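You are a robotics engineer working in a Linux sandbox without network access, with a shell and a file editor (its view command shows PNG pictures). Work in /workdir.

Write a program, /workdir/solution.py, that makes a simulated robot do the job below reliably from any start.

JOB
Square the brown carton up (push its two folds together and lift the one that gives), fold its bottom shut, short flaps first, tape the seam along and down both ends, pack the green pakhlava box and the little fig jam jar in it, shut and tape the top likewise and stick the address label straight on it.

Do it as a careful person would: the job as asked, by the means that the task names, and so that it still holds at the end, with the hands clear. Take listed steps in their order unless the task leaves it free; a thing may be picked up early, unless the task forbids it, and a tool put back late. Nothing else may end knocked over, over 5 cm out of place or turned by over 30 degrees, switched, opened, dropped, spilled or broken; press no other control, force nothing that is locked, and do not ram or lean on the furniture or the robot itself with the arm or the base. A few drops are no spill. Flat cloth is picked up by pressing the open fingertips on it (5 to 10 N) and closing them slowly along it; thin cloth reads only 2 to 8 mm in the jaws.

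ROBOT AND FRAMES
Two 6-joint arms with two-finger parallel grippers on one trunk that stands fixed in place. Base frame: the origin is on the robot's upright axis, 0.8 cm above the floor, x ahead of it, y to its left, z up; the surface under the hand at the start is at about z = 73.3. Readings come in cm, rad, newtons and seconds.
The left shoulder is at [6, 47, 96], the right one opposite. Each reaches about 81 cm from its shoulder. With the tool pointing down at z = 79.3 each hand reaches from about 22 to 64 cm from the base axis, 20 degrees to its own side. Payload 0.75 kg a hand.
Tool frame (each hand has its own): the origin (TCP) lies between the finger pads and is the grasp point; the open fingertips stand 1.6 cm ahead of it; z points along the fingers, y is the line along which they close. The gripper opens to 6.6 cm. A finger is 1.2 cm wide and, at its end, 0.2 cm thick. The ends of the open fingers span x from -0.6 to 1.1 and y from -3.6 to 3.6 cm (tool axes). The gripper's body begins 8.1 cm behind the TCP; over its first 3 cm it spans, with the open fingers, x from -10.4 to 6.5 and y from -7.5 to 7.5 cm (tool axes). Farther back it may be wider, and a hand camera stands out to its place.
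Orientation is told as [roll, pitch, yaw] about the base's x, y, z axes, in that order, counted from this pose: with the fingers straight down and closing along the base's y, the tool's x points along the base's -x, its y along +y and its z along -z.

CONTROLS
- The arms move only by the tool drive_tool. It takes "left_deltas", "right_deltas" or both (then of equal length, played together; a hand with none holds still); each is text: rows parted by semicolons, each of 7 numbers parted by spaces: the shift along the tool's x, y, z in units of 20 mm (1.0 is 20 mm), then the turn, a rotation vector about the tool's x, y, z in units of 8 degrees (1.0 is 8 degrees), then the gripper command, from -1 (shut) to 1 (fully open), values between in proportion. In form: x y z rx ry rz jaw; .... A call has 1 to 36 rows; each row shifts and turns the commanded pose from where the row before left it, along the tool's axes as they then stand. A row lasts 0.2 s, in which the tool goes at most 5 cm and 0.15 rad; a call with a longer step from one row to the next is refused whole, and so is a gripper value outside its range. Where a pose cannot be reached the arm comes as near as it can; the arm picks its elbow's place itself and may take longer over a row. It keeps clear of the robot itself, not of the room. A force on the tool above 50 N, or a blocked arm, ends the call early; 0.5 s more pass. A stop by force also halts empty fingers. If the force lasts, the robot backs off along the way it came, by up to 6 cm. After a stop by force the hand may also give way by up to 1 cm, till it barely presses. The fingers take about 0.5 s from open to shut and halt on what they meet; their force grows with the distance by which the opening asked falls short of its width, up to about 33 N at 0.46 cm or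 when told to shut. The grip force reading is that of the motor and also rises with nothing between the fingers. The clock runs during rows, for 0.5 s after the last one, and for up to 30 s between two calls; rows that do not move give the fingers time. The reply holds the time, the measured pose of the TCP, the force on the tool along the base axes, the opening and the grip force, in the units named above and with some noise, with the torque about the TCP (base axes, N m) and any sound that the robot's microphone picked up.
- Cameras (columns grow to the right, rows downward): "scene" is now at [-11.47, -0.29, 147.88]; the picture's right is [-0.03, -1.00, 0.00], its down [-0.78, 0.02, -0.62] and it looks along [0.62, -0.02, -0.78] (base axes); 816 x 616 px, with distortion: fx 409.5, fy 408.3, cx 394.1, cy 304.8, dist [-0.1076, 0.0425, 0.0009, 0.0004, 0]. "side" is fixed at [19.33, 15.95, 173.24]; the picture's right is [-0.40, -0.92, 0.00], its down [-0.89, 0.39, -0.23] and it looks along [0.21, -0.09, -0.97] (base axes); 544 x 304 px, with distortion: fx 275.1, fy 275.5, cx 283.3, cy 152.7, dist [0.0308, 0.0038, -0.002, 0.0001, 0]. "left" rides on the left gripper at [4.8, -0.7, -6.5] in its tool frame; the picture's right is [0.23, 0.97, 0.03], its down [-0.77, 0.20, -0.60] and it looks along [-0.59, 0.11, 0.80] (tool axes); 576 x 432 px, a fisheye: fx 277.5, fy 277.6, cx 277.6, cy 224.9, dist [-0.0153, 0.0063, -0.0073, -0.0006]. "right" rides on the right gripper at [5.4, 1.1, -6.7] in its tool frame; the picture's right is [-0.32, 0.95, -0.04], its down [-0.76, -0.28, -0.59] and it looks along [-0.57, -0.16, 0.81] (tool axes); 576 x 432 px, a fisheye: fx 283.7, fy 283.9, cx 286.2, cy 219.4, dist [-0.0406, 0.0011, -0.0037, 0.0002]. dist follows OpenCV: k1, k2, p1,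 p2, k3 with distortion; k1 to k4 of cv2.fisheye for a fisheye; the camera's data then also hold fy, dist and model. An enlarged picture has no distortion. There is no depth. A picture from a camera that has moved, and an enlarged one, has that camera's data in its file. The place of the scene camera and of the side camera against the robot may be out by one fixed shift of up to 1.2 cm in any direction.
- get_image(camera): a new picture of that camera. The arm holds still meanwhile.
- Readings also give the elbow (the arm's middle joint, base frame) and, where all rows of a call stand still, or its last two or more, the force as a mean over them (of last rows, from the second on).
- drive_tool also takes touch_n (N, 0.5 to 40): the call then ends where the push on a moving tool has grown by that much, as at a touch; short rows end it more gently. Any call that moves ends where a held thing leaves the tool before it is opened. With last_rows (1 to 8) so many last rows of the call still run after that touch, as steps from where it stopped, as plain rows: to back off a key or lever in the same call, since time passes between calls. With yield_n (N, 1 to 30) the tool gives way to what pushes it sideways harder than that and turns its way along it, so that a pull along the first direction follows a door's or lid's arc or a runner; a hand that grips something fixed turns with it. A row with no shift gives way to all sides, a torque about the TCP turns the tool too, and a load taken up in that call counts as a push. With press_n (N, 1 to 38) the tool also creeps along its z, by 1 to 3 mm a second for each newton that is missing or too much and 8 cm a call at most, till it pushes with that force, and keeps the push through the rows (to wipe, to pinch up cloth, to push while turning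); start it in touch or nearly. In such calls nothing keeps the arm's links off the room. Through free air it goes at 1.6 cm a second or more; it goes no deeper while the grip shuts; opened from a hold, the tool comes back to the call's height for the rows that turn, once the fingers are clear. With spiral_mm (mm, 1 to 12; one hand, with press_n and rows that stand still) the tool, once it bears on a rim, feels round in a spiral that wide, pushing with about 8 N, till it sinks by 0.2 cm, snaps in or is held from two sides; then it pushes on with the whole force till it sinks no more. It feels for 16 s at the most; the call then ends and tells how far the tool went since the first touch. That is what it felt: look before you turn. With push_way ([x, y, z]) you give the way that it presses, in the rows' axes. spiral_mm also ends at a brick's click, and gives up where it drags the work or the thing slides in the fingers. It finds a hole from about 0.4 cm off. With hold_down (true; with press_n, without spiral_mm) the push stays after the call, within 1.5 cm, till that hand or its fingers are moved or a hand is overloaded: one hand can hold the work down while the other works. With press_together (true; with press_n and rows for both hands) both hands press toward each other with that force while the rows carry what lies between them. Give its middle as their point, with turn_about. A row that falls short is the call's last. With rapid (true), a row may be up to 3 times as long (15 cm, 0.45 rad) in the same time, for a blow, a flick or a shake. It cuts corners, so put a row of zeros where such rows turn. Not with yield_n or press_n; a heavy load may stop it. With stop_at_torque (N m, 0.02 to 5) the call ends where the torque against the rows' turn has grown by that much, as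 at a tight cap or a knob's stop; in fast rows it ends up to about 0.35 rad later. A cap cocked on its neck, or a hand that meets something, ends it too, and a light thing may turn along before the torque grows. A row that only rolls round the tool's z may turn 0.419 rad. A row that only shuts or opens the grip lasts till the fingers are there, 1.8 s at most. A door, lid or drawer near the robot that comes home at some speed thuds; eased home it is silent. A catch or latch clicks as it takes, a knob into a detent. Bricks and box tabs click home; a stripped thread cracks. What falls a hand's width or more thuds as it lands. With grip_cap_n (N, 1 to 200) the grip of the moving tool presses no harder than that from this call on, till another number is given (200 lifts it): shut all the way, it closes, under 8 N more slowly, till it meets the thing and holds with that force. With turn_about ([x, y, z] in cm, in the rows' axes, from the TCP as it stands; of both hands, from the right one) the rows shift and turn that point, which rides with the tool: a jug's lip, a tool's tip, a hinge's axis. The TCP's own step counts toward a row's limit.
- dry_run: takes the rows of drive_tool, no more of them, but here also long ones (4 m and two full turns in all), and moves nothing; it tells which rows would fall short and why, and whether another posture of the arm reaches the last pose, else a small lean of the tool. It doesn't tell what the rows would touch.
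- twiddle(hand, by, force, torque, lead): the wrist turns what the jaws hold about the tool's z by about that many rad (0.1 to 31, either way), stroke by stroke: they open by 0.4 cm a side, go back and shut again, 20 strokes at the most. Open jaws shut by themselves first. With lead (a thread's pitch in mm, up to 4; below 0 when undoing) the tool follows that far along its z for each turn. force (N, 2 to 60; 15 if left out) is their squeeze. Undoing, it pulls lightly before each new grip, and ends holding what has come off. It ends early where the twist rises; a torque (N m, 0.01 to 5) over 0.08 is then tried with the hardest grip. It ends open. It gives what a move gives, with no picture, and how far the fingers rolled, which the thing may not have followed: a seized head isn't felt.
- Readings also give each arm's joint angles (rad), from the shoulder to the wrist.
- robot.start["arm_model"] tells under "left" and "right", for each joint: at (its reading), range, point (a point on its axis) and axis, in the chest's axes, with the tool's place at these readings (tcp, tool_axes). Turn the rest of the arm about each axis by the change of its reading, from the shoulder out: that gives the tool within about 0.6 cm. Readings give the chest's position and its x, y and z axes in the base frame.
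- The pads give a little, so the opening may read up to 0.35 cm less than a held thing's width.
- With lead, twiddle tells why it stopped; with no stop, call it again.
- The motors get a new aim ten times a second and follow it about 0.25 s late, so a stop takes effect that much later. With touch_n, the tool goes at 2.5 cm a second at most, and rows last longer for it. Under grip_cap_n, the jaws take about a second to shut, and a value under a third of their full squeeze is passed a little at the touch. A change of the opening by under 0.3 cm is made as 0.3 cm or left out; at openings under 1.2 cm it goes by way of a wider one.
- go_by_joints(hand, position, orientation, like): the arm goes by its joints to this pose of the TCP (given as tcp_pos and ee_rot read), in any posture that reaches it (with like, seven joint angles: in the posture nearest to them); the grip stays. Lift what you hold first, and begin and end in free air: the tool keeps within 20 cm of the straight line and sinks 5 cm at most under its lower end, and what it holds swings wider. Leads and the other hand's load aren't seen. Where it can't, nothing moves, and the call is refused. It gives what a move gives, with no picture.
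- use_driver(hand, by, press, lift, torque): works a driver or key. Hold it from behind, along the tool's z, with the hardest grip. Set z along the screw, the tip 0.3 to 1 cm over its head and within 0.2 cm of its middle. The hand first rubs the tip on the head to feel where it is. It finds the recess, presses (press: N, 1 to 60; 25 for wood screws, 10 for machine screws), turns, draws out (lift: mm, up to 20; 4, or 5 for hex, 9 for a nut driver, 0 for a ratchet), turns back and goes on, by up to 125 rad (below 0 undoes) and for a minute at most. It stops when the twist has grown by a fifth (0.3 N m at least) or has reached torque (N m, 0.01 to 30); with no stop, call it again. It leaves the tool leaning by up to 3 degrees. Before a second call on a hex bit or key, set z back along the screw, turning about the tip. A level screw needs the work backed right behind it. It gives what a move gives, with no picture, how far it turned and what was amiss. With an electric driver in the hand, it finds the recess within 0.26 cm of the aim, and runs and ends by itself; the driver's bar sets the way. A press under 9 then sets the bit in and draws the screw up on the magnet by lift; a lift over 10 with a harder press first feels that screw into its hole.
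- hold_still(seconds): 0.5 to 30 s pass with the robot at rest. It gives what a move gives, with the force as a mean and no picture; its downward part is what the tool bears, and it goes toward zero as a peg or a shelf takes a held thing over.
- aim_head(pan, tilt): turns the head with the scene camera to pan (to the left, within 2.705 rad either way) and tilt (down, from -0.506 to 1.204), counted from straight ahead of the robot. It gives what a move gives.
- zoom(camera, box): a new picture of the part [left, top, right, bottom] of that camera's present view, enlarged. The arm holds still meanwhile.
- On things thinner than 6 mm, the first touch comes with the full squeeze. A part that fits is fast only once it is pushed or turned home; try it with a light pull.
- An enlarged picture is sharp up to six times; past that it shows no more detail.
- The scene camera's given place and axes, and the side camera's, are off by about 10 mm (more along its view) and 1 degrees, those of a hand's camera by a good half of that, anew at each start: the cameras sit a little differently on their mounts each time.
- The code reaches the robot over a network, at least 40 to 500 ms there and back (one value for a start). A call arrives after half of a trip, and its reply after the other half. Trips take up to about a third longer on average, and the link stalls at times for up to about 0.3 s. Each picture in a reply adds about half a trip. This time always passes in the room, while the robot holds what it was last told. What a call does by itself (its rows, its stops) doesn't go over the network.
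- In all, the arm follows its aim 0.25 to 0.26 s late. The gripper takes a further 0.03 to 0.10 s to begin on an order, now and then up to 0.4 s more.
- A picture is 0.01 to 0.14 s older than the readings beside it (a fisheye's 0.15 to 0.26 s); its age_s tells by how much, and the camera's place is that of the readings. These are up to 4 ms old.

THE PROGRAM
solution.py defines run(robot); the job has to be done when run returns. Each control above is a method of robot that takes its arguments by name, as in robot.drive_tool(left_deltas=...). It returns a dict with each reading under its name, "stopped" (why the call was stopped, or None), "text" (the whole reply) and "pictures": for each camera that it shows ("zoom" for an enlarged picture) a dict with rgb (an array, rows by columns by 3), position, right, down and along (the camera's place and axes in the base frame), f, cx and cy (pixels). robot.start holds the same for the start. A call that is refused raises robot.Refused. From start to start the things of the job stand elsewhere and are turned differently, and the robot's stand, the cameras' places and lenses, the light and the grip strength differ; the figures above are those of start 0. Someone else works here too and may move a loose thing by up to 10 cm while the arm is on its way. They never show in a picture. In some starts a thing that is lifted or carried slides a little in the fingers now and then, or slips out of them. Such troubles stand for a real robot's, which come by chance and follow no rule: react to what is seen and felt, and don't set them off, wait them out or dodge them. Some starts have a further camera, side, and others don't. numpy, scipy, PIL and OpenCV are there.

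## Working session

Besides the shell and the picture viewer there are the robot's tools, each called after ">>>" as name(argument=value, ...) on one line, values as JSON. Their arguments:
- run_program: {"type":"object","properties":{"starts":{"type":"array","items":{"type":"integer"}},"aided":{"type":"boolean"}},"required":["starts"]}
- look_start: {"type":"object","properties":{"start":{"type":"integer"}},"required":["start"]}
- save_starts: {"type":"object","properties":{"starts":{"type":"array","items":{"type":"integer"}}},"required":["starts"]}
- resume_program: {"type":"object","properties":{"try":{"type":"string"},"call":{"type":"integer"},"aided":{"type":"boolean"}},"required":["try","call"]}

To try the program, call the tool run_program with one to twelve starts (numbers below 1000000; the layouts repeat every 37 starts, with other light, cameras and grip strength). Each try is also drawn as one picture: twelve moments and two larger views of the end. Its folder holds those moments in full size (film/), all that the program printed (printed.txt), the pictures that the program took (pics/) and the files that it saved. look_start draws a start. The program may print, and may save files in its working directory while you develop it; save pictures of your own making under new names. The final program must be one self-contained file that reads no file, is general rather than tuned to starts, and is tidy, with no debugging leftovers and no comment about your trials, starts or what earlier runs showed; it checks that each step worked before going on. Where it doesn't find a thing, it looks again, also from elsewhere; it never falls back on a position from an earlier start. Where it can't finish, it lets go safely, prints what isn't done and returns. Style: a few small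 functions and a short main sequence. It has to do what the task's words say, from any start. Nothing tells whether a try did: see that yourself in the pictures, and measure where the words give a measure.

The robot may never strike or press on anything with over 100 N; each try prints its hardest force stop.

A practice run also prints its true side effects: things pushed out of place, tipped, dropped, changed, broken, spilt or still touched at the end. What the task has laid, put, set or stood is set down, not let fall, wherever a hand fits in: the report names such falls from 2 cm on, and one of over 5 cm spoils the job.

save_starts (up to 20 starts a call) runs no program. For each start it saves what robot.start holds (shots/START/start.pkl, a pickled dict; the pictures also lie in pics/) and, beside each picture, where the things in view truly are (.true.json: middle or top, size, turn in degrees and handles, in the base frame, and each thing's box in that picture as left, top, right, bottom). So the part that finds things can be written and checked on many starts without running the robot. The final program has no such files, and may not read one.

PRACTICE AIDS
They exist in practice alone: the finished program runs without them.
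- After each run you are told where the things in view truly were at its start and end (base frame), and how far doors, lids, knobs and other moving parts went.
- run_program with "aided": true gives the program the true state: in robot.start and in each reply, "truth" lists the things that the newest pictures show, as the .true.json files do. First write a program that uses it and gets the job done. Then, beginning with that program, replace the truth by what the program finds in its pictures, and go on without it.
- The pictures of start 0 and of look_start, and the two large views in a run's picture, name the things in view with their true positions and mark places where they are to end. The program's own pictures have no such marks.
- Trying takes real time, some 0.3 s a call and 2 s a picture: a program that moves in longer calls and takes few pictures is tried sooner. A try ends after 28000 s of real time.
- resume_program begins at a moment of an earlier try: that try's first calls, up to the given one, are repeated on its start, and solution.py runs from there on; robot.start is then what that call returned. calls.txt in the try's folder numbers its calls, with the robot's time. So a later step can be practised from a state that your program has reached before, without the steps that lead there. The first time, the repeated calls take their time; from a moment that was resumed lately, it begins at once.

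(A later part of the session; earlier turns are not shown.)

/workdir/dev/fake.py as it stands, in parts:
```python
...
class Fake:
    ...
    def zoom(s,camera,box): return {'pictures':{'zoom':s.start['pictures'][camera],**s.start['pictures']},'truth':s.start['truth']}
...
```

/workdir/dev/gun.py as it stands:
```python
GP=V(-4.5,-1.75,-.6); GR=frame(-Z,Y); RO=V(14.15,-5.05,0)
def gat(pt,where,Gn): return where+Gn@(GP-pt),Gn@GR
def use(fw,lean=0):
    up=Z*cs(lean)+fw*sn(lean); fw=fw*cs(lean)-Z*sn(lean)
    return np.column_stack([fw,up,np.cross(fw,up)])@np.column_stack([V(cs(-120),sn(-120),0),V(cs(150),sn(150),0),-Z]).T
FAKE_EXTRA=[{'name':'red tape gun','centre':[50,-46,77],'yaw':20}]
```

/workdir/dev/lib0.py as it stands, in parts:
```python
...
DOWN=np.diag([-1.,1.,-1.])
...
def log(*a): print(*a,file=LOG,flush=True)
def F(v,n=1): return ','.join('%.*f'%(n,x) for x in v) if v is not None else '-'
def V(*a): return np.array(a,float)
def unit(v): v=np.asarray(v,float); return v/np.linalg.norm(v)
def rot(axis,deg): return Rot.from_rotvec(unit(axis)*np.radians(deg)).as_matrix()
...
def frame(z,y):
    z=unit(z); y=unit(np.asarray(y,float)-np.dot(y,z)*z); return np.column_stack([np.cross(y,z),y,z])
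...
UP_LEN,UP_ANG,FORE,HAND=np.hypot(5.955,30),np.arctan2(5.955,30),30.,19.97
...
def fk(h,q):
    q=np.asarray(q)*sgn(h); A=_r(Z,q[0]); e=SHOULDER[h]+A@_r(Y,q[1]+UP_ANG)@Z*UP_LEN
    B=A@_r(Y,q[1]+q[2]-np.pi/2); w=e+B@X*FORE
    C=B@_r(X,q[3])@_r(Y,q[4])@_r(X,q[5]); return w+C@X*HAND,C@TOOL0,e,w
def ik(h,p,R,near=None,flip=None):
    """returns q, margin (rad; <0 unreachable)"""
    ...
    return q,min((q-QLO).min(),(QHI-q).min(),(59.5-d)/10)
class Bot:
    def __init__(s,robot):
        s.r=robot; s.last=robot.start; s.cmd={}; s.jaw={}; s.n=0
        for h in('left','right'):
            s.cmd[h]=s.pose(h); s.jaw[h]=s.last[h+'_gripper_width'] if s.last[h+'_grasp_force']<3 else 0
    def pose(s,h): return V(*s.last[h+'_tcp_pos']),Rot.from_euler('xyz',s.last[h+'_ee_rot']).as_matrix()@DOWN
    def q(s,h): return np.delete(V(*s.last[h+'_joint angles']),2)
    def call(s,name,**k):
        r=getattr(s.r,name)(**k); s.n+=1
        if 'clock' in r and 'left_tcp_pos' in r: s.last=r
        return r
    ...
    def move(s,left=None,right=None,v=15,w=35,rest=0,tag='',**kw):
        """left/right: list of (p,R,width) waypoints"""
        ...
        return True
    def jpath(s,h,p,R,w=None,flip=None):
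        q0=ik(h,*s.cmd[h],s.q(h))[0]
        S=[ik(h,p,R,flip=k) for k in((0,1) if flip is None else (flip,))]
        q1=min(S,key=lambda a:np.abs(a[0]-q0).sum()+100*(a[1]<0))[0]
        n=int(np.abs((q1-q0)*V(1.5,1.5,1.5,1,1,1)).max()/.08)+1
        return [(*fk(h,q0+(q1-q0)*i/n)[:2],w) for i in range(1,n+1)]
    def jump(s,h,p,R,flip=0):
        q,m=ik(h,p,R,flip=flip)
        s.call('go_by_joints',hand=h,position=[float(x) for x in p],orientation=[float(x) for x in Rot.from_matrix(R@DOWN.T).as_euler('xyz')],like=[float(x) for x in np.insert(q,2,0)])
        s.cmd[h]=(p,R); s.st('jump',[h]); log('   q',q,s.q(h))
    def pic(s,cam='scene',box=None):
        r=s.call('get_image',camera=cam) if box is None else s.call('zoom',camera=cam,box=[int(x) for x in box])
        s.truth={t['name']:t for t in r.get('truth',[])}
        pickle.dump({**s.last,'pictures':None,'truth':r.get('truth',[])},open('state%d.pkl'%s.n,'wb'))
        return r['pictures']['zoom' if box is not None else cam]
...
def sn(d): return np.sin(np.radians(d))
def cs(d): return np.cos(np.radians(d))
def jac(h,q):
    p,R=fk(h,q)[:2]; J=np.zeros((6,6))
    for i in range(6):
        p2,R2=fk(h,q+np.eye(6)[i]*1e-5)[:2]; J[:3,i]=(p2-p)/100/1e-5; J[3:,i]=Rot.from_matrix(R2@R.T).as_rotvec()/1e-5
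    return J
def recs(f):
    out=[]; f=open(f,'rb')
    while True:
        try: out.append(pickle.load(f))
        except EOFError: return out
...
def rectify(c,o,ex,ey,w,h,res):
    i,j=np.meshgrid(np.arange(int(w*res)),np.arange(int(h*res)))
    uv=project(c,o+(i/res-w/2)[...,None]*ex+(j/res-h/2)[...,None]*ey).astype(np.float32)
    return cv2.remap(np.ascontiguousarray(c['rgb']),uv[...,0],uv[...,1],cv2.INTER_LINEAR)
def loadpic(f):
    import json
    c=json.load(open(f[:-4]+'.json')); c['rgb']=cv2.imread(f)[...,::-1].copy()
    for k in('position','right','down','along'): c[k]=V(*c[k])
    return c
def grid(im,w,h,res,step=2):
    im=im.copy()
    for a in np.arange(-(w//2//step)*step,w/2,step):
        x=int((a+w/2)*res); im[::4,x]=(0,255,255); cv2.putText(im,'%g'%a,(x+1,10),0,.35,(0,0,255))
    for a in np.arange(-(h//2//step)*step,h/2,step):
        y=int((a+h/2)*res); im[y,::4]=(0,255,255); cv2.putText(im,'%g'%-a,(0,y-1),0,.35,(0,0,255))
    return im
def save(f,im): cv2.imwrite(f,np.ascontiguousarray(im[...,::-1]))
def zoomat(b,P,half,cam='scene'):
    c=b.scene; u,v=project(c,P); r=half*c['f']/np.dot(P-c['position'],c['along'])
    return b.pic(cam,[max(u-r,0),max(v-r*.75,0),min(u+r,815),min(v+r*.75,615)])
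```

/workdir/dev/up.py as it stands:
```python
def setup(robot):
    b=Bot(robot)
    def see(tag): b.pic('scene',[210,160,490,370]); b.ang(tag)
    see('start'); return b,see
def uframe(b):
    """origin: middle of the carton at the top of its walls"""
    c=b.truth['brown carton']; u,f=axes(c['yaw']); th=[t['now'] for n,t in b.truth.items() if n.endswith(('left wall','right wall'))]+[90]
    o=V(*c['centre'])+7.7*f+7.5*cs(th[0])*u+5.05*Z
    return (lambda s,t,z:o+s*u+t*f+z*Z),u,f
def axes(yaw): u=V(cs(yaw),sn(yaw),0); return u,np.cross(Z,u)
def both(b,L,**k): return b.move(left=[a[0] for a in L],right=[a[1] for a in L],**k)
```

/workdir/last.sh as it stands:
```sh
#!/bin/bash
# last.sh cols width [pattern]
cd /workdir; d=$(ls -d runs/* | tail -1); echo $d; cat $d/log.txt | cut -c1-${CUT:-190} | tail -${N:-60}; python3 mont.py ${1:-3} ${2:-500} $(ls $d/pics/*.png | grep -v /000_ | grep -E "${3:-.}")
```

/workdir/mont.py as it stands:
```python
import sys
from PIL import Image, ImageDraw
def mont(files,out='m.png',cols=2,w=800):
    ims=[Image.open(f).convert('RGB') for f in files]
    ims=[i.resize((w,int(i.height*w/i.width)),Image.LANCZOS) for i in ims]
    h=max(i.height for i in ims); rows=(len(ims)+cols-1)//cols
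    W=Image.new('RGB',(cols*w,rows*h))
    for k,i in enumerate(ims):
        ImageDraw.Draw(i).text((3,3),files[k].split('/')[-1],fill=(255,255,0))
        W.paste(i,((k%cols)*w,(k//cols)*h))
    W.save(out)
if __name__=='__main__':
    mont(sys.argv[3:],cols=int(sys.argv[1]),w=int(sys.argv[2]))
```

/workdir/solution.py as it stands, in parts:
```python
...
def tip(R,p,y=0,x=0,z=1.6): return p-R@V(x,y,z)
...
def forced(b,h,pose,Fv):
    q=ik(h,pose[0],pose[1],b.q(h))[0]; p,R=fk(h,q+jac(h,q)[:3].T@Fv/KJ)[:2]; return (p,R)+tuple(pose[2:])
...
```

View /workdir/m.png

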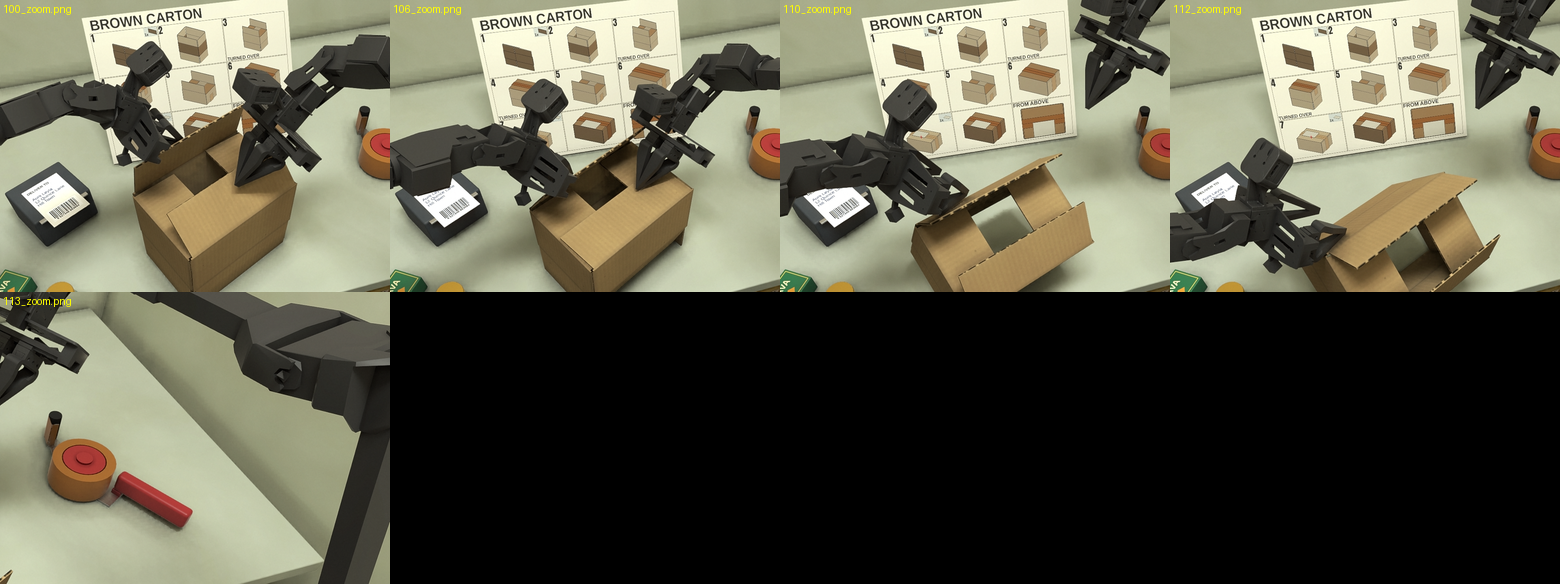

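```bash
cd /workdir
cat > dev/e15.py <<'E'
def run(robot):
    b=Bot(robot); r=b.call('aim_head',pan=0,tilt=0.85); b.scene=b.pic(); rng=np.random.default_rng(1); out=[]
    for h,k in(('right',-1),('left',1)):
        p=V(36,k*14,104); v=unit(p+k*8*Y-b.scene['position']); z=unit(np.cross(v,np.cross(-k*Y,v)))
        R=frame(z,k*v); b.jump(h,p,R)
        for a in(0,90):
            Q=R@rot(Z,-k*a); b.move(**{h:(p,Q,3)},rest=3); zoomat(b,p-10*z,19); out.append((h,b.pose(h)))
        b.jump(h,V(35,k*30,105),DOWN)
    pickle.dump(out,open('views.pkl','wb'))
    for i in range(45):
        G={}
        for h,k in(('right',-1),('left',1)):
            q0=ik(h,*b.cmd[h],b.q(h))[0]
            while 1:
                q=q0+rng.choice([-1,1],6)*rng.uniform(.1,.35,6); p,R,e,w=fk(h,q)
                if 25<p[0]<55 and 12<k*p[1]<60 and 95<p[2]<125 and w[2]>100 and w[0]>20 and k*w[1]>14 and .4<q[4]<1.7 and abs(q[3])<1.6 and abs(q[5])<2 and q[2]>.8: break
            G[h]=[fk(h,q0+(q-q0)*j/8)[:2] for j in range(1,9)]
        b.move(**G,v=24,w=42,rest=1,tag='id')
E
cat dev/lib0.py dev/e15.py > solution.py && python3 dev/fake.py 3 2>&1 | tail -3
```

```text
fake ok
```

>>> run_program(starts=[0,15], aided=true)

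```text
start 0: the program ran to its end; ended at 151 s after 59 calls; force stops 0; side effects: none; picture: runs/029_start0/film.png
truly, at the start (base frame, cm): brown carton middle [44.0, -7.0, 73.4], turned -80.0 degrees; green pakhlava box middle [37.1, 32.1, 75.0], turned 0.0 degrees; brown carton inside top [39.6, -7.8, 81.1], turned -80.0 degrees; little fig jam jar middle [39.6, 20.7, 75.6], turned -108.0 degrees; address label middle [54.5, 27.6, 80.8], turned -91.0 degrees; label feeder middle [57.1, 27.6, 77.0], turned -91.0 degrees; brown carton left bottom flap middle [35.0, -5.0, 74.1], turned to 0.0 degrees (shut 90.0, open 0.0); brown carton front bottom flap middle [35.2, -8.6, 73.4], turned to 0.0 degrees (shut 90.0, open 0.0); brown carton left wall middle [43.4, -3.6, 74.1], turned to 2.0 degrees (shut 90.0, open 0.0); brown carton back bottom flap middle [37.8, -23.3, 74.3], turned to 0.0 degrees (shut 90.0, open 0.0); brown carton back wall middle [46.6, -21.8, 74.3], turned to 178.0 degrees (shut 90.0, open 0.0); brown carton left top flap middle [51.8, -2.1, 74.1], turned to 0.0 degrees (shut 90.0, open 0.0); brown carton front top flap middle [52.7, -5.5, 73.4], turned to 0.0 degrees (shut 90.0, open 0.0); brown carton back top flap middle [55.3, -20.3, 74.3], turned to 0.0 degrees (shut 90.0, open 0.0); red tape gun middle [48.4, -41.6, 76.1], turned 11.0 degrees
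truly, at the end (base frame, cm): brown carton middle [44.0, -7.0, 73.4], turned -80.0 degrees; green pakhlava box middle [37.1, 32.1, 75.0], turned 0.0 degrees; brown carton inside top [39.6, -7.8, 81.1], turned -80.0 degrees; little fig jam jar middle [39.6, 20.7, 75.6], turned -108.0 degrees; address label middle [54.5, 27.6, 80.8], turned -91.0 degrees; label feeder middle [57.1, 27.6, 77.0], turned -91.0 degrees
truly, parts that move: brown carton left bottom flap turns from 90 (shut) to 0 (open) degrees: 0 at the start, 0 to 0 on the way, 0 at the end; brown carton front bottom flap turns from 90 (shut) to 0 (open) degrees: 0 at the start, 0 to 0 on the way, 0 at the end; brown carton left wall turns from 90 (shut) to 0 (open) degrees: 2 at the start, 2 to 2 on the way, 2 at the end; brown carton back bottom flap turns from 90 (shut) to 0 (open) degrees: 0 at the start, 0 to 0 on the way, 0 at the end; brown carton back wall turns from 90 (shut) to 0 (open) degrees: 178 at the start, 178 to 178 on the way, 178 at the end; brown carton left top flap turns from 90 (shut) to 0 (open) degrees: 0 at the start, 0 to 0 on the way, 0 at the end; brown carton front top flap turns from 90 (shut) to 0 (open) degrees: 0 at the start, 0 to 0 on the way, 0 at the end; brown carton back top flap turns from 90 (shut) to 0 (open) degrees: 0 at the start, 0 to 0 on the way, 0 at the end

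start 15: the program ran to its end; ended at 155 s after 59 calls; force stops 0; side effects: none; picture: runs/029_start15/film.png
truly, at the start (base frame, cm): brown carton middle [44.9, -9.4, 73.5], turned -78.0 degrees; green pakhlava box middle [34.9, 31.1, 75.1], turned 1.0 degrees; brown carton inside top [40.5, -10.4, 81.2], turned -78.0 degrees; little fig jam jar middle [40.9, 22.6, 75.8], turned -119.0 degrees; address label middle [51.7, 26.5, 80.9], turned -94.0 degrees; brown carton left bottom flap middle [35.8, -7.8, 74.2], turned to 0.0 degrees (shut 90.0, open 0.0); brown carton front bottom flap middle [36.2, -11.3, 73.5], turned to 0.0 degrees (shut 90.0, open 0.0); brown carton left wall middle [44.1, -6.0, 74.2], turned to 2.0 degrees (shut 90.0, open 0.0); brown carton back bottom flap middle [39.4, -26.0, 74.5], turned to 0.0 degrees (shut 90.0, open 0.0); brown carton left top flap middle [52.4, -4.2, 74.2], turned to 0.0 degrees (shut 90.0, open 0.0); brown carton back wall middle [48.1, -24.1, 74.5], turned to 178.0 degrees (shut 90.0, open 0.0); brown carton front top flap middle [53.5, -7.5, 73.5], turned to 0.0 degrees (shut 90.0, open 0.0); label feeder middle [54.3, 26.3, 77.1], turned -94.0 degrees; brown carton back top flap middle [56.7, -22.2, 74.5], turned to 0.0 degrees (shut 90.0, open 0.0); red tape gun middle [53.0, -43.8, 76.3], turned 47.0 degrees
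truly, at the end (base frame, cm): brown carton middle [44.9, -9.4, 73.5], turned -78.0 degrees; green pakhlava box middle [34.9, 31.1, 75.1], turned 1.0 degrees; brown carton inside top [40.5, -10.4, 81.2], turned -78.0 degrees; little fig jam jar middle [40.9, 22.6, 75.8], turned -119.0 degrees; address label middle [51.7, 26.5, 80.9], turned -94.0 degrees; label feeder middle [54.3, 26.3, 77.1], turned -94.0 degrees
truly, parts that move: brown carton left bottom flap turns from 90 (shut) to 0 (open) degrees: 0 at the start, 0 to 0 on the way, 0 at the end; brown carton front bottom flap turns from 90 (shut) to 0 (open) degrees: 0 at the start, 0 to 0 on the way, 0 at the end; brown carton left wall turns from 90 (shut) to 0 (open) degrees: 2 at the start, 2 to 2 on the way, 2 at the end; brown carton back bottom flap turns from 90 (shut) to 0 (open) degrees: 0 at the start, 0 to 0 on the way, 0 at the end; brown carton left top flap turns from 90 (shut) to 0 (open) degrees: 0 at the start, 0 to 0 on the way, 0 at the end; brown carton back wall turns from 90 (shut) to 0 (open) degrees: 178 at the start, 178 to 178 on the way, 178 at the end; brown carton front top flap turns from 90 (shut) to 0 (open) degrees: 0 at the start, 0 to 0 on the way, 0 at the end; brown carton back top flap turns from 90 (shut) to 0 (open) degrees: 0 at the start, 0 to 0 on the way, 0 at the end
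```

```bash
cd /workdir; ls -d runs/* | tail -2; grep -c TEXT runs/029*/log.txt; cat > dev/sysid.py <<'E'
import os,sys,glob; os.chdir('/tmp/fake'); exec(open('/workdir/dev/lib0.py').read())
np.set_printoptions(precision=1)
for d in sorted(glob.glob('/workdir/runs/*'))[-2:]:
  for h in('left','right'):
    L=[r for r in recs(d+'/rec.pkl') if r[1]=='id' and r[2]==h]
    Q=np.array([np.delete(r[4][h+'_joint angles'],2) for r in L]); C=np.array([ik(h,*r[3],q)[0] for r,q in zip(L,Q)])
    S=np.sign(np.diff(C,axis=0)); E=(Q-C)[1:]*1000; Q=Q[1:]
    tau=np.array([jac(h,q).T@np.r_[r[4][h+'_ft_force'],r[4][h+'_wrist_torque']] for r,q in zip(L[1:],Q)])
    g=np.array([[ (sum(m*(fk(h,q+1e-4*np.eye(6)[i])[k][2]-fk(h,q)[k][2]) for m,k in((.3,0),(.7,2),(.9,3))))/1e-4*.0981 for i in range(6)] for q in Q])
    print(d[-8:],h)
    for i in range(6):
        A=np.c_[np.ones(len(E)),S[:,i],g[:,i],S[:,i]*abs(g[:,i])]; x=np.linalg.lstsq(A,E[:,i],rcond=1e-6)[0]
        y=np.linalg.lstsq(np.c_[E[:,i]/1000,g[:,i]],tau[:,i],rcond=1e-6)[0]
        print(i,x,'res %.1f'%np.std(E[:,i]-A@x),'g %.1f..%.1f'%(g[:,i].min(),g[:,i].max()),'K %.0f g %.2f'%tuple(y))
E
python3 dev/sysid.py
```

```text
runs/029_start0
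runs/029_start15
runs/029_start0/log.txt:0
runs/029_start15/log.txt:0
9_start0 left
0 [-1.4 -1.9  0.  -0. ] res 3.7 g -0.0..0.0 K -8 g -0.00
1 [-0.1 -7.5 -2.9 -0.5] res 3.6 g -6.5..-1.5 K 42 g 0.06
2 [  6.7 -16.8  -0.7   2.7] res 5.2 g -3.8..-2.7 K 159 g 0.44
3 [  0.4  -2.1 -11.4  -2. ] res 3.7 g -0.5..0.2 K 26 g 0.09
4 [-2.1 -2.3 -9.4 -6.3] res 3.9 g -0.4..0.3 K 65 g 1.73
5 [-2.7 -2.1 -0.  -0. ] res 5.7 g -0.0..0.0 K -1 g 0.00
9_start0 right
0 [ 1.  -2.3 -0.  -0. ] res 4.5 g -0.0..0.0 K -22 g 0.00
1 [ 3.  -3.1 -2.3 -1.6] res 3.4 g -6.6..-1.6 K 52 g 0.04
2 [-17.7   8.6  -7.5  -4.4] res 5.8 g -3.9..-2.9 K 125 g 0.30
3 [ 1.6 -0.9 -9.  -6.6] res 4.1 g -0.4..0.6 K -12 g -0.33
4 [-0.7 -6.  -2.7 10.4] res 4.1 g -0.3..0.3 K 23 g -0.50
5 [-1.6 -2.6  0.  -0. ] res 6.5 g -0.0..0.0 K 1 g -0.00
_start15 left
0 [-1.2 -1.8 -0.  -0. ] res 2.1 g -0.0..0.0 K 43 g -0.00
1 [ 1.2 -3.7 -2.8 -1.4] res 2.3 g -6.6..-1.4 K 43 g 0.08
2 [-0.4 -3.9 -2.5 -0.9] res 3.6 g -3.8..-2.7 K 181 g 0.46
3 [ 0.4 -2.4 -9.9 -3.7] res 3.2 g -0.5..0.2 K 12 g -0.10
4 [-1.1 -3.7 -1.9 -7. ] res 3.3 g -0.4..0.3 K 38 g 1.84
5 [-2.6 -3.6 -0.  -0. ] res 3.6 g -0.0..0.0 K 1 g 0.00
_start15 right
0 [ 0.3 -1.7 -0.  -0. ] res 2.1 g -0.0..0.0 K 7 g -0.00
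1 [ 2.2 -2.8 -2.2 -1.4] res 2.2 g -6.6..-1.6 K 56 g 0.04
2 [ -5.7 -13.3  -4.5   1.5] res 2.8 g -3.9..-2.9 K 183 g 0.50
3 [  1.6  -1.  -10.2  -5. ] res 3.2 g -0.4..0.6 K -18 g -0.46
4 [-1.3 -4.5 -5.1  7. ] res 3.4 g -0.3..0.3 K 27 g -0.88
5 [-3.1 -1.9  0.   0. ] res 4.0 g -0.0..0.0 K 3 g -0.00
```

```bash
cd /workdir && cat >> dev/sysid.py <<'E'
    M=-g*V(0,2.5,2.7,10,5,0)-S*(V(2,3,3,2,4,2.5)+abs(g)*V(0,1.4,1.4,4,0,0))
    r=np.array([jac(h,q)@e for q,e in zip(Q,E-M)]); r0=np.array([jac(h,q)@e for q,e in zip(Q,E)])
    print('CART mm/mrad raw',r0.std(0),'mean',r.mean(0),'std',r.std(0),'ac',np.array([np.corrcoef(r[1:,i],r[:-1,i])[0,1] for i in range(6)]))
E
python3 dev/sysid.py | grep CART
cat > /tmp/v.py <<'E'
import os,glob; os.chdir('/tmp/fake'); exec(open('/workdir/dev/lib0.py').read())
d='/workdir/runs/029_start15'; W=pickle.load(open(d+'/views.pkl','rb')); fs=sorted(glob.glob(d+'/pics/*zoom.png')); o=[]
for i,((h,(p,R)),f) in enumerate(zip(W,fs)):
    c=loadpic(f); ey=R[:,0] if i%2==0 else R[:,1]
    print(h,(c['position']-p)@R)
    o.append(grid((255*(rectify(c,p-10*R[:,2],R[:,2],-ey,28,24,27)/255)**.6).astype(np.uint8),28,24,27))
save('/workdir/m.png',np.vstack([np.hstack(o[:2]),np.hstack(o[2:])]))
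E
python3 /tmp/v.py
```

```text
CART mm/mrad raw [ 2.4  2.3  4.5  9.8 10.9  4.4] mean [ 0.6  0.1 -0.8  0.5  1.9 -1.6] std [1.  1.1 1.1 2.9 2.6 3. ] ac [ 0.2 -0.1 -0.1 -0.2 -0.1 -0. ]
CART mm/mrad raw [ 2.3  1.9  5.4  7.8 13.   4.8] mean [ 0.4  0.6 -0.4  1.3 -0.1  0.9] std [1.  1.3 1.3 2.2 3.4 3. ] ac [ 0.1 -0.  -0.  -0.2 -0.   0.1]
CART mm/mrad raw [ 2.4  1.7  4.4  9.4 10.6  5.2] mean [ 0.7  0.1 -0.7  0.6  1.8 -1.4] std [0.6 0.7 0.9 2.7 3.2 2.8] ac [ 0.2  0.2  0.1  0.1 -0.2  0.2]
CART mm/mrad raw [ 2.3  1.2  5.2  8.  12.9  3.4] mean [ 0.2  0.2 -0.4  0.6 -0.9  0.7] std [0.5 0.6 0.6 2.5 3.2 2.8] ac [ 0.3  0.   0.2  0.   0.4 -0. ]
right [ 0.49 66.34 -8.3 ]
right [66.32  0.24 -8.38]
left [  0.6  -66.4   -8.68]
left [66.42  0.13 -8.66]
```

View /workdir/m.png

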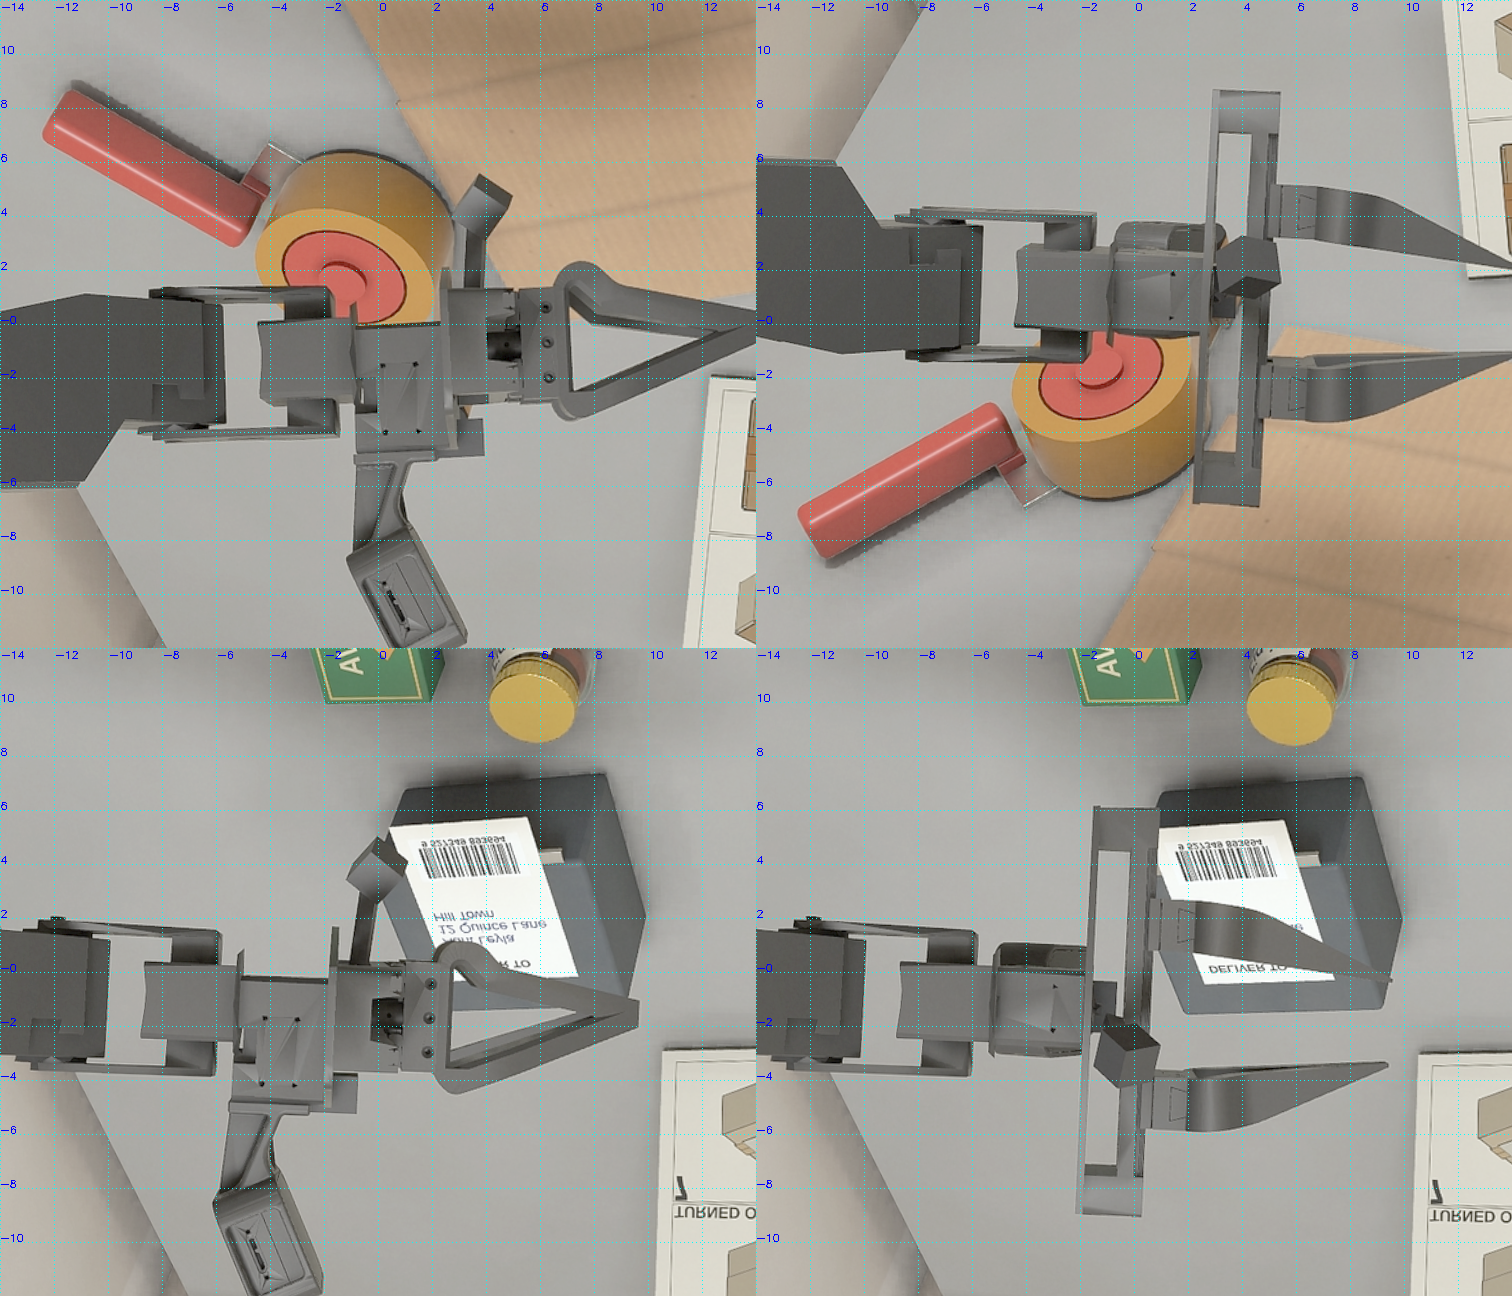

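```bash
cd /workdir
python3 - <<'E'
s=open('/workdir/dev/lib0.py').read()
a=s.index('class Bot:'); z=s.index('    def jpath(')
new='''SAG=V(0,2.6,2.7,10,5,0)/1000; DRAG=V(2,3,3,2,4,2.5)/1000; LOAD_DRAG=V(0,1.4,1.4,4,0,0)/1000
def gravity(h,q,load):
    U=lambda q:(lambda p,R,e,w:((.3+load)*p+.7*e+.9*w)[2])(*fk(h,q))
    return (V(*[U(q+d) for d in 1e-4*np.eye(6)])-U(q))*981
class Bot:
    def __init__(s,robot):
        s.r=robot; s.last=robot.start; s.cmd={}; s.raw={}; s.jaw={}; s.n=0; s.dir={}; s.load={}; s.qd={}
        for h in('left','right'):
            s.sync(h); s.jaw[h]=s.last[h+'_gripper_width'] if s.last[h+'_grasp_force']<8 else 0; s.load[h]=0
    def sync(s,h): s.cmd[h]=s.raw[h]=s.pose(h); s.dir[h]=np.zeros(6); s.qd[h]=s.q(h)
    def pose(s,h): return V(*s.last[h+'_tcp_pos']),Rot.from_euler('xyz',s.last[h+'_ee_rot']).as_matrix()@DOWN
    def q(s,h): return np.delete(V(*s.last[h+'_joint angles']),2)
    def call(s,name,**k):
        r=getattr(s.r,name)(**k); s.n+=1
        if 'clock' in r and 'left_tcp_pos' in r: s.last=r
        return r
    def st(s,tag='',hands=('left','right')):
        for h in hands:
            p,R=s.pose(h); pickle.dump((s.n,tag,h,s.raw[h],{k:v for k,v in s.last.items() if k.startswith(h)}),REC); REC.flush()
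            log(s.n,tag,h[0],'p',F(p),'e',F(p-s.cmd[h][0]),'F',F(s.last[h+'_ft_force'],0),'w',s.last[h+'_gripper_width'])
    def move(s,left=None,right=None,v=15,w=35,rest=0,tag='',**kw):
        paths={h:([q] if isinstance(q,tuple) else q) for h,q in(('left',left),('right',right)) if q is not None}
        n=max(len(q) for q in paths.values()); seq={h:[] for h in paths}; v=min(v,17); w=min(w,34)
        cur={h:(*s.cmd[h],s.jaw[h]) for h in paths}
        for i in range(n):
            goal={}; k=1
            for h,q in paths.items():
                g=(tuple(q[min(i,len(q)-1)])+(None,None))[:3]
                goal[h]=tuple(c if a is None else a for a,c in zip(g,cur[h]))
                k=max(k,np.linalg.norm(goal[h][0]-cur[h][0])/(v*.2),np.degrees(Rot.from_matrix(cur[h][1].T@goal[h][1]).magnitude())/(w*.2))
            k=int(np.ceil(k-1e-6))
            for h in paths:
                rv=Rot.from_matrix(cur[h][1].T@goal[h][1]).as_rotvec()
                for j in range(1,k+1):
                    p,R=cur[h][0]+(goal[h][0]-cur[h][0])*j/k,cur[h][1]@Rot.from_rotvec(rv*j/k).as_matrix()
                    q,m=ik(h,p,R,s.qd[h])
                    if m<0: log('UNREACHABLE',tag,h,i,p,q,m); raise SystemError('reach')
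                    if np.abs(q-s.qd[h]).max()>.6: log('fast joint',tag,h,i,s.qd[h],q)
                    s.dir[h]=np.clip(s.dir[h]+(q-s.qd[h])/.003,-1,1); s.qd[h]=q; g=gravity(h,q,s.load[h])
                    seq[h].append((*fk(h,q+g*SAG+s.dir[h]*(DRAG+abs(g)*LOAD_DRAG))[:2],cur[h][2]+(goal[h][2]-cur[h][2])*j/k,(p,R)))
            cur=goal
        for h in seq: seq[h]+=[seq[h][-1]]*rest
        N=len(next(iter(seq.values())))
        for a in range(0,N,36):
            args={}
            for h in seq:
                p,R=s.raw[h]; rows=[]
                for q,Q,j,want in seq[h][a:a+36]:
                    rows.append(' '.join('%.4f'%x for x in[*(R.T@(q-p)/2),*np.degrees(Rot.from_matrix(R.T@Q).as_rotvec())/8,np.clip(j/3.3-1,-1,1)])); p,R=q,Q
                args[h+'_deltas']=';'.join(rows); s.raw[h]=(p,R); s.cmd[h]=want; s.jaw[h]=j
            s.call('drive_tool',**args,**kw)
            s.st(tag,seq)
            extra=[l for l in s.last['text'].split('\\n') if not l.startswith(('clock','left_','right_','left joints','right joints','chest','head','stops so'))]
            if extra: log('   TEXT',extra)
            if s.last['stopped']:
                for h in seq: s.sync(h)
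                return False
        return True
'''
s=s[:a]+new+s[z:]
s=s.replace("s.cmd[h]=(p,R); s.st('jump',[h]); log('   q',q,s.q(h))","s.dir[h]=np.sign(q-s.qd[h]); s.qd[h]=q; s.cmd[h]=s.raw[h]=(p,R); s.st('jump',[h])")
s=s.replace("'pictures':None,","'pictures':None,'bot':{k:getattr(s,k) for k in('cmd','raw','jaw','dir','load','qd')},")
s=s.replace("s.load[h]=0\n","s.load[h]=0\n        if 'RESUME' in globals(): s.__dict__.update(pickle.loads(RESUME))\n")
s=s.replace("/.08)+1","/.065)+1")
open('/workdir/dev/lib1.py','w').write(s)
E
cat > bot.sh <<'E'
#!/bin/bash
# bot.sh runs/X/stateN.pkl : prints a RESUME line that restores the commanded poses
python3 -c "import pickle,sys; print('RESUME=%r'%pickle.dumps(pickle.load(open('$1','rb'))['bot']))"
E
chmod +x bot.sh
cat > /tmp/v.py <<'E'
import os,glob; os.chdir('/tmp/fake'); exec(open('/workdir/dev/lib0.py').read())
c=loadpic('/workdir/runs/028_start3/pics/113_zoom.png')
a=grid(rectify(c,V(50,-46,78.8),-Y,-X,30,36,14),30,36,14)
c=loadpic(sorted(glob.glob('/workdir/runs/022_start3/pics/*zoom.png'))[0]); u=V(cs(-73),sn(-73),0)
b=grid(rectify(c,V(37.9,-7.4,75.4)+7.5*u,u,-np.cross(Z,u),46,36,14),46,36,14)
save('/workdir/m.png',np.hstack([a,b]))
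E
python3 /tmp/v.py
```

```text
(no output)
```

View /workdir/m.png

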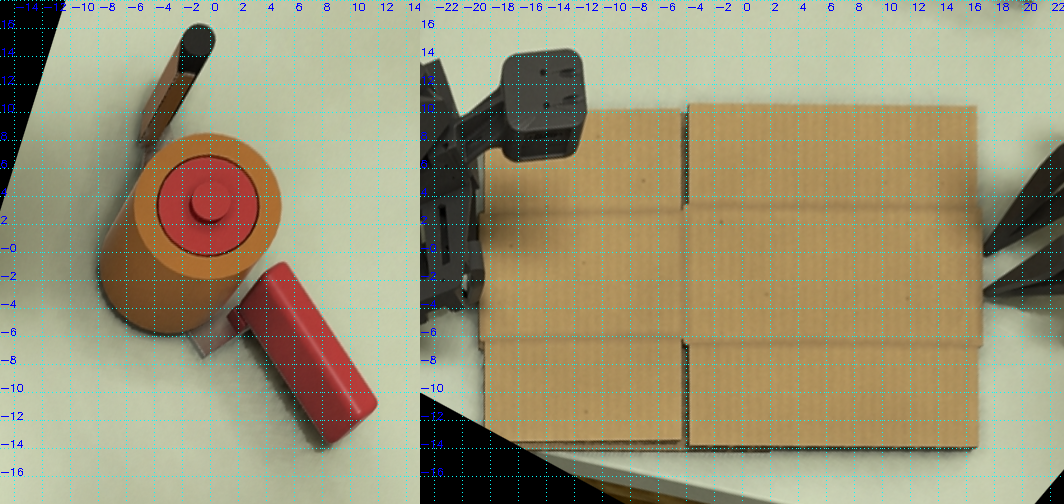

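```bash
cd /workdir && cat > dev/e14.py <<'E'
def run(robot):
    b,see=setup(robot)
    def pose(k,s,t,z,e=50,w=0):
        R=frame(k*u*cs(e)-Z*sn(e),k*f); return tip(R,P(s,t,z)),R,w
    b.move(left=(b.cmd['left'][0]+9*Z+2*X,),right=(b.cmd['right'][0]+4*Z,)); see('free'); P,u,f=uframe(b)
    b.jump('left',*pose(1,-5,11,13,55)[:2]); b.jump('right',*pose(-1,5,-5,9,42)[:2])
    b.move(right=[pose(-1,5,-4,6,42),forced(b,'right',pose(-1,5,-2.5,.6,42),-10*Z)],v=8)
    b.move(left=[pose(1,-5,11,6,55),pose(1,-5,5,6,55),pose(1,-5,2.5,4.5,55),forced(b,'left',pose(1,-5,2.5,.6,55),-5*Z)],v=6); see('both down')
    b.call('hold_still',seconds=8); P,u,f=uframe(b)
    b.move(left=[pose(1,-6,2.5,7,55),pose(1,-8,0,7,50,6)]); see('up')
    b.move(left=[forced(b,'left',pose(1,-8,0,.6,50,6),-12*Z)],v=6); b.move(right=pose(-1,14,-5,12,50)); see('held')
    p,R=gat(V(0,0,0),V(51.8,-50,77.1),rot(Z,33))
    b.jump('right',p+22*Z,R); b.move(right=[(p+8*Z,R,6)]); b.move(right=(p,R,6),v=6); b.move(right=(None,None,0),rest=4); b.load['right']=.4; b.move(right=(p+25*Z,),v=12)
    b.move(right=b.jpath('right',*gat(RO,P(17,0,2),use(-u))),v=24,w=40); see('gun'); b.pic('right'); b.pic('side')
E
cat dev/lib1.py dev/up.py dev/gun.py dev/e14.py > solution.py && python3 dev/fake.py 3 runs/027_start3/state12.pkl 2>&1 | tail -3
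```

```text
    a=np.array(row.split(),float); assert np.linalg.norm(a[:3])<=2.5 and np.linalg.norm(a[3:6])*8<8.6,row
                                          ^^^^^^^^^^^^^^^^^^^^^^^^^^^^^^^^^^^^^^^^^^^^^^^^^^^^^^^^^^^
AssertionError: -1.9071 0.2866 -1.6805 -0.1102 -0.3145 0.0956 -1.0000
```

```bash
cd /workdir && python3 - <<'E'
s=open('/workdir/dev/lib1.py').read()
old=s[s.index("                    rows.append("):s.index("                args[h+'_deltas']")]
new='''                    d,r=R.T@(q-p),Rot.from_matrix(R.T@Q).as_rotvec(); k=max(1,np.linalg.norm(d)/4.9,np.linalg.norm(r)/.148)
                    rows.append(' '.join('%.4f'%x for x in[*d/k/2,*np.degrees(r)/k/8,np.clip(j/3.3-1,-1,1)])); p,R=p+R@d/k,R@Rot.from_rotvec(r/k).as_matrix()
'''
open('/workdir/dev/lib1.py','w').write(s.replace(old,new))
E
cat dev/lib1.py dev/up.py dev/gun.py dev/e14.py > solution.py && python3 dev/fake.py 3 runs/027_start3/state12.pkl 2>&1 | tail -3
```

```text
fake ok
```

>>> resume_program(try="027_start3", call=74, aided=true)

```text
start 3: the program ran to its end; ended at 173 s after 24 calls; force stops 0; side effects: pc gun is still touched; pc carton back is still touched; picture: runs/030_start3/film.png
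truly, at the start (base frame, cm): brown carton middle [39.1, -11.7, 74.3], turned -72.0 degrees; green pakhlava box middle [34.1, 31.5, 75.9], turned -30.0 degrees; brown carton inside top [34.8, -13.1, 82.0], turned -72.0 degrees; little fig jam jar middle [32.5, 20.8, 76.7], turned -97.0 degrees; address label middle [51.8, 21.5, 81.7], turned -56.0 degrees; brown carton left bottom flap middle [29.9, -10.9, 75.0], turned to 0.0 degrees (shut 90.0, open 0.0); brown carton left wall middle [38.0, -8.4, 75.0], turned to 2.0 degrees (shut 90.0, open 0.0); brown carton front bottom flap middle [30.6, -14.4, 74.3], turned to 0.0 degrees (shut 90.0, open 0.0); brown carton left top flap middle [46.1, -5.8, 75.0], turned to 0.0 degrees (shut 90.0, open 0.0); brown carton front top flap middle [47.5, -9.0, 74.3], turned to 0.0 degrees (shut 90.0, open 0.0); brown carton back bottom flap middle [35.2, -28.7, 75.2], turned to 0.0 degrees (shut 90.0, open 0.0); brown carton back wall middle [43.6, -26.0, 75.2], turned to 178.0 degrees (shut 90.0, open 0.0); label feeder middle [54.0, 22.9, 77.9], turned -56.0 degrees; brown carton back top flap middle [52.1, -23.3, 75.2], turned to 0.0 degrees (shut 90.0, open 0.0)
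truly, at the end (base frame, cm): brown carton middle [28.1, -18.8, 86.7], turned -24.0 degrees; green pakhlava box middle [34.1, 31.5, 75.9], turned -30.0 degrees; brown carton inside top [31.2, -11.9, 91.3], turned -24.0 degrees; little fig jam jar middle [32.5, 20.8, 76.7], turned -97.0 degrees; address label middle [51.8, 21.5, 81.7], turned -56.0 degrees; brown carton back wall middle [35.0, -5.1, 87.1], turned to 92.6 degrees (shut 90.0, open 0.0); brown carton back bottom flap middle [34.5, -6.1, 95.9], turned to 13.8 degrees (shut 90.0, open 0.0); red tape gun middle [49.0, -18.7, 107.4], turned 3.0 degrees; brown carton left bottom flap middle [24.7, -9.2, 91.6], turned to 88.7 degrees (shut 90.0, open 0.0); brown carton left wall middle [21.3, -7.3, 86.9], turned to 87.4 degrees (shut 90.0, open 0.0); brown carton back top flap middle [35.1, -4.7, 78.2], turned to -1.5 degrees (shut 90.0, open 0.0); brown carton right bottom flap middle [38.3, -14.9, 91.2], turned to 95.3 degrees (shut 90.0, open 0.0); brown carton front bottom flap middle [29.2, -16.3, 94.2], turned to 51.1 degrees (shut 90.0, open 0.0); brown carton left top flap middle [21.4, -7.1, 78.4], turned to -0.0 degrees (shut 90.0, open 0.0); brown carton right wall middle [41.7, -16.5, 86.9], turned to 87.4 degrees (shut 90.0, open 0.0); brown carton front top flap middle [28.5, -17.9, 77.9], turned to 10.9 degrees (shut 90.0, open 0.0)
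truly, parts that move: brown carton left bottom flap turns from 90 (shut) to 0 (open) degrees: 0 at the start, 0 to 90 on the way, 88.7 at the end; brown carton left wall turns from 90 (shut) to 0 (open) degrees: 2 at the start, 2 to 87.5 on the way, 87.4 at the end; brown carton front bottom flap turns from 90 (shut) to 0 (open) degrees: 0 at the start, 0 to 90.3 on the way, 51.1 at the end; brown carton left top flap turns from 90 (shut) to 0 (open) degrees: 0 at the start, 0 to 0 on the way, -0 at the end; brown carton front top flap turns from 90 (shut) to 0 (open) degrees: 0 at the start, -0.5 to 18.8 on the way, 10.9 at the end; brown carton back bottom flap turns from 90 (shut) to 0 (open) degrees: 0 at the start, 0 to 32.1 on the way, 13.8 at the end; brown carton back wall turns from 90 (shut) to 0 (open) degrees: 178 at the start, 92.5 to 178 on the way, 92.6 at the end; brown carton back top flap turns from 90 (shut) to 0 (open) degrees: 0 at the start, -8.6 to 1.9 on the way, -1.5 at the end
```

```bash
cd /workdir && N=60 CUT=120 ./last.sh 4 390
```

```text
runs/030_start3
  1 TRUTH start 32.3,-11.0,86.8 -59.0 86 bb=12 bf=45 bl=88 br=87 tb=-1 tf=2 wb=92 wl=87 wr=87
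2  l p 46.5,-2.9,109.1 e 0.1,0.1,1.7 F -10,11,-5 w 0.0
2  r p 34.0,-10.8,104.0 e -0.3,-0.1,1.3 F 1,1,-4 w 0.0
  3 TRUTH free 33.1,-10.5,86.8 -59.0 90 bb=12 bf=45 bl=88 br=87 tb=0 tf=1 wb=92 wl=87
4 jump l p 46.5,3.6,104.0 e 0.3,-0.3,-2.1 F 12,-10,2 w 0.0
5 jump r p 38.6,-14.8,101.2 e -0.2,-0.1,-0.7 F -8,-4,-1 w 0.0
6  r p 40.8,-13.3,93.4 e -0.1,0.4,1.3 F -5,-3,13 w 0.0
7  l p 41.0,0.7,94.5 e 2.3,0.7,1.9 F 7,-1,14 w 0.0
  8 TRUTH both down 30.6,-12.4,86.5 -57.0 89 bb=26 bf=88 bl=90 br=90 tb=-1 tf=15 tr=0 wb=92 wl=87 wr=87
10  l p 33.0,-0.5,99.8 e 0.6,0.4,0.0 F 6,-10,0 w 5.97
  11 TRUTH up 28.0,-17.0,86.7 -30.0 90 bb=17 bf=51 bl=88 br=102 tb=-1 tf=11 tr=0 wb=92 wl=87 wr=87
12  l p 32.3,0.4,91.1 e 0.5,0.2,0.3 F 1,2,6 w 5.95
13  r p 41.4,-23.7,104.8 e 0.1,0.1,0.1 F 0,0,-4 w 0.0
  14 TRUTH held 28.0,-18.7,86.7 -26.0 89 bb=13 bf=51 bl=88 br=96 tb=-2 tf=11 tr=0 wb=92 wl=87 wr=87
15 jump r p 48.9,-53.9,98.0 e -0.1,0.0,-0.5 F 5,-1,3 w 0.0
16  r p 49.0,-54.0,84.6 e 0.0,-0.1,0.1 F 1,-1,4 w 5.97
17  r p 48.9,-54.0,76.6 e -0.0,-0.1,0.1 F 1,0,3 w 5.97
18  r p 49.0,-54.0,76.5 e -0.0,-0.1,0.0 F 2,-0,4 w 2.2
19  r p 48.9,-54.0,101.3 e -0.0,-0.1,-0.2 F 2,-0,-12 w 2.2
20  r p 52.2,-28.2,114.3 e -0.0,0.3,-0.6 F 9,6,-6 w 2.17
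21  r p 43.6,-16.8,110.8 e 0.1,0.2,-0.6 F 7,8,-9 w 2.17
  22 TRUTH gun 28.1,-18.8,86.7 -24.0 88 bb=13 bf=51 bl=88 br=95 tb=-1 tf=10 wb=92 wl=87 wr=87
```

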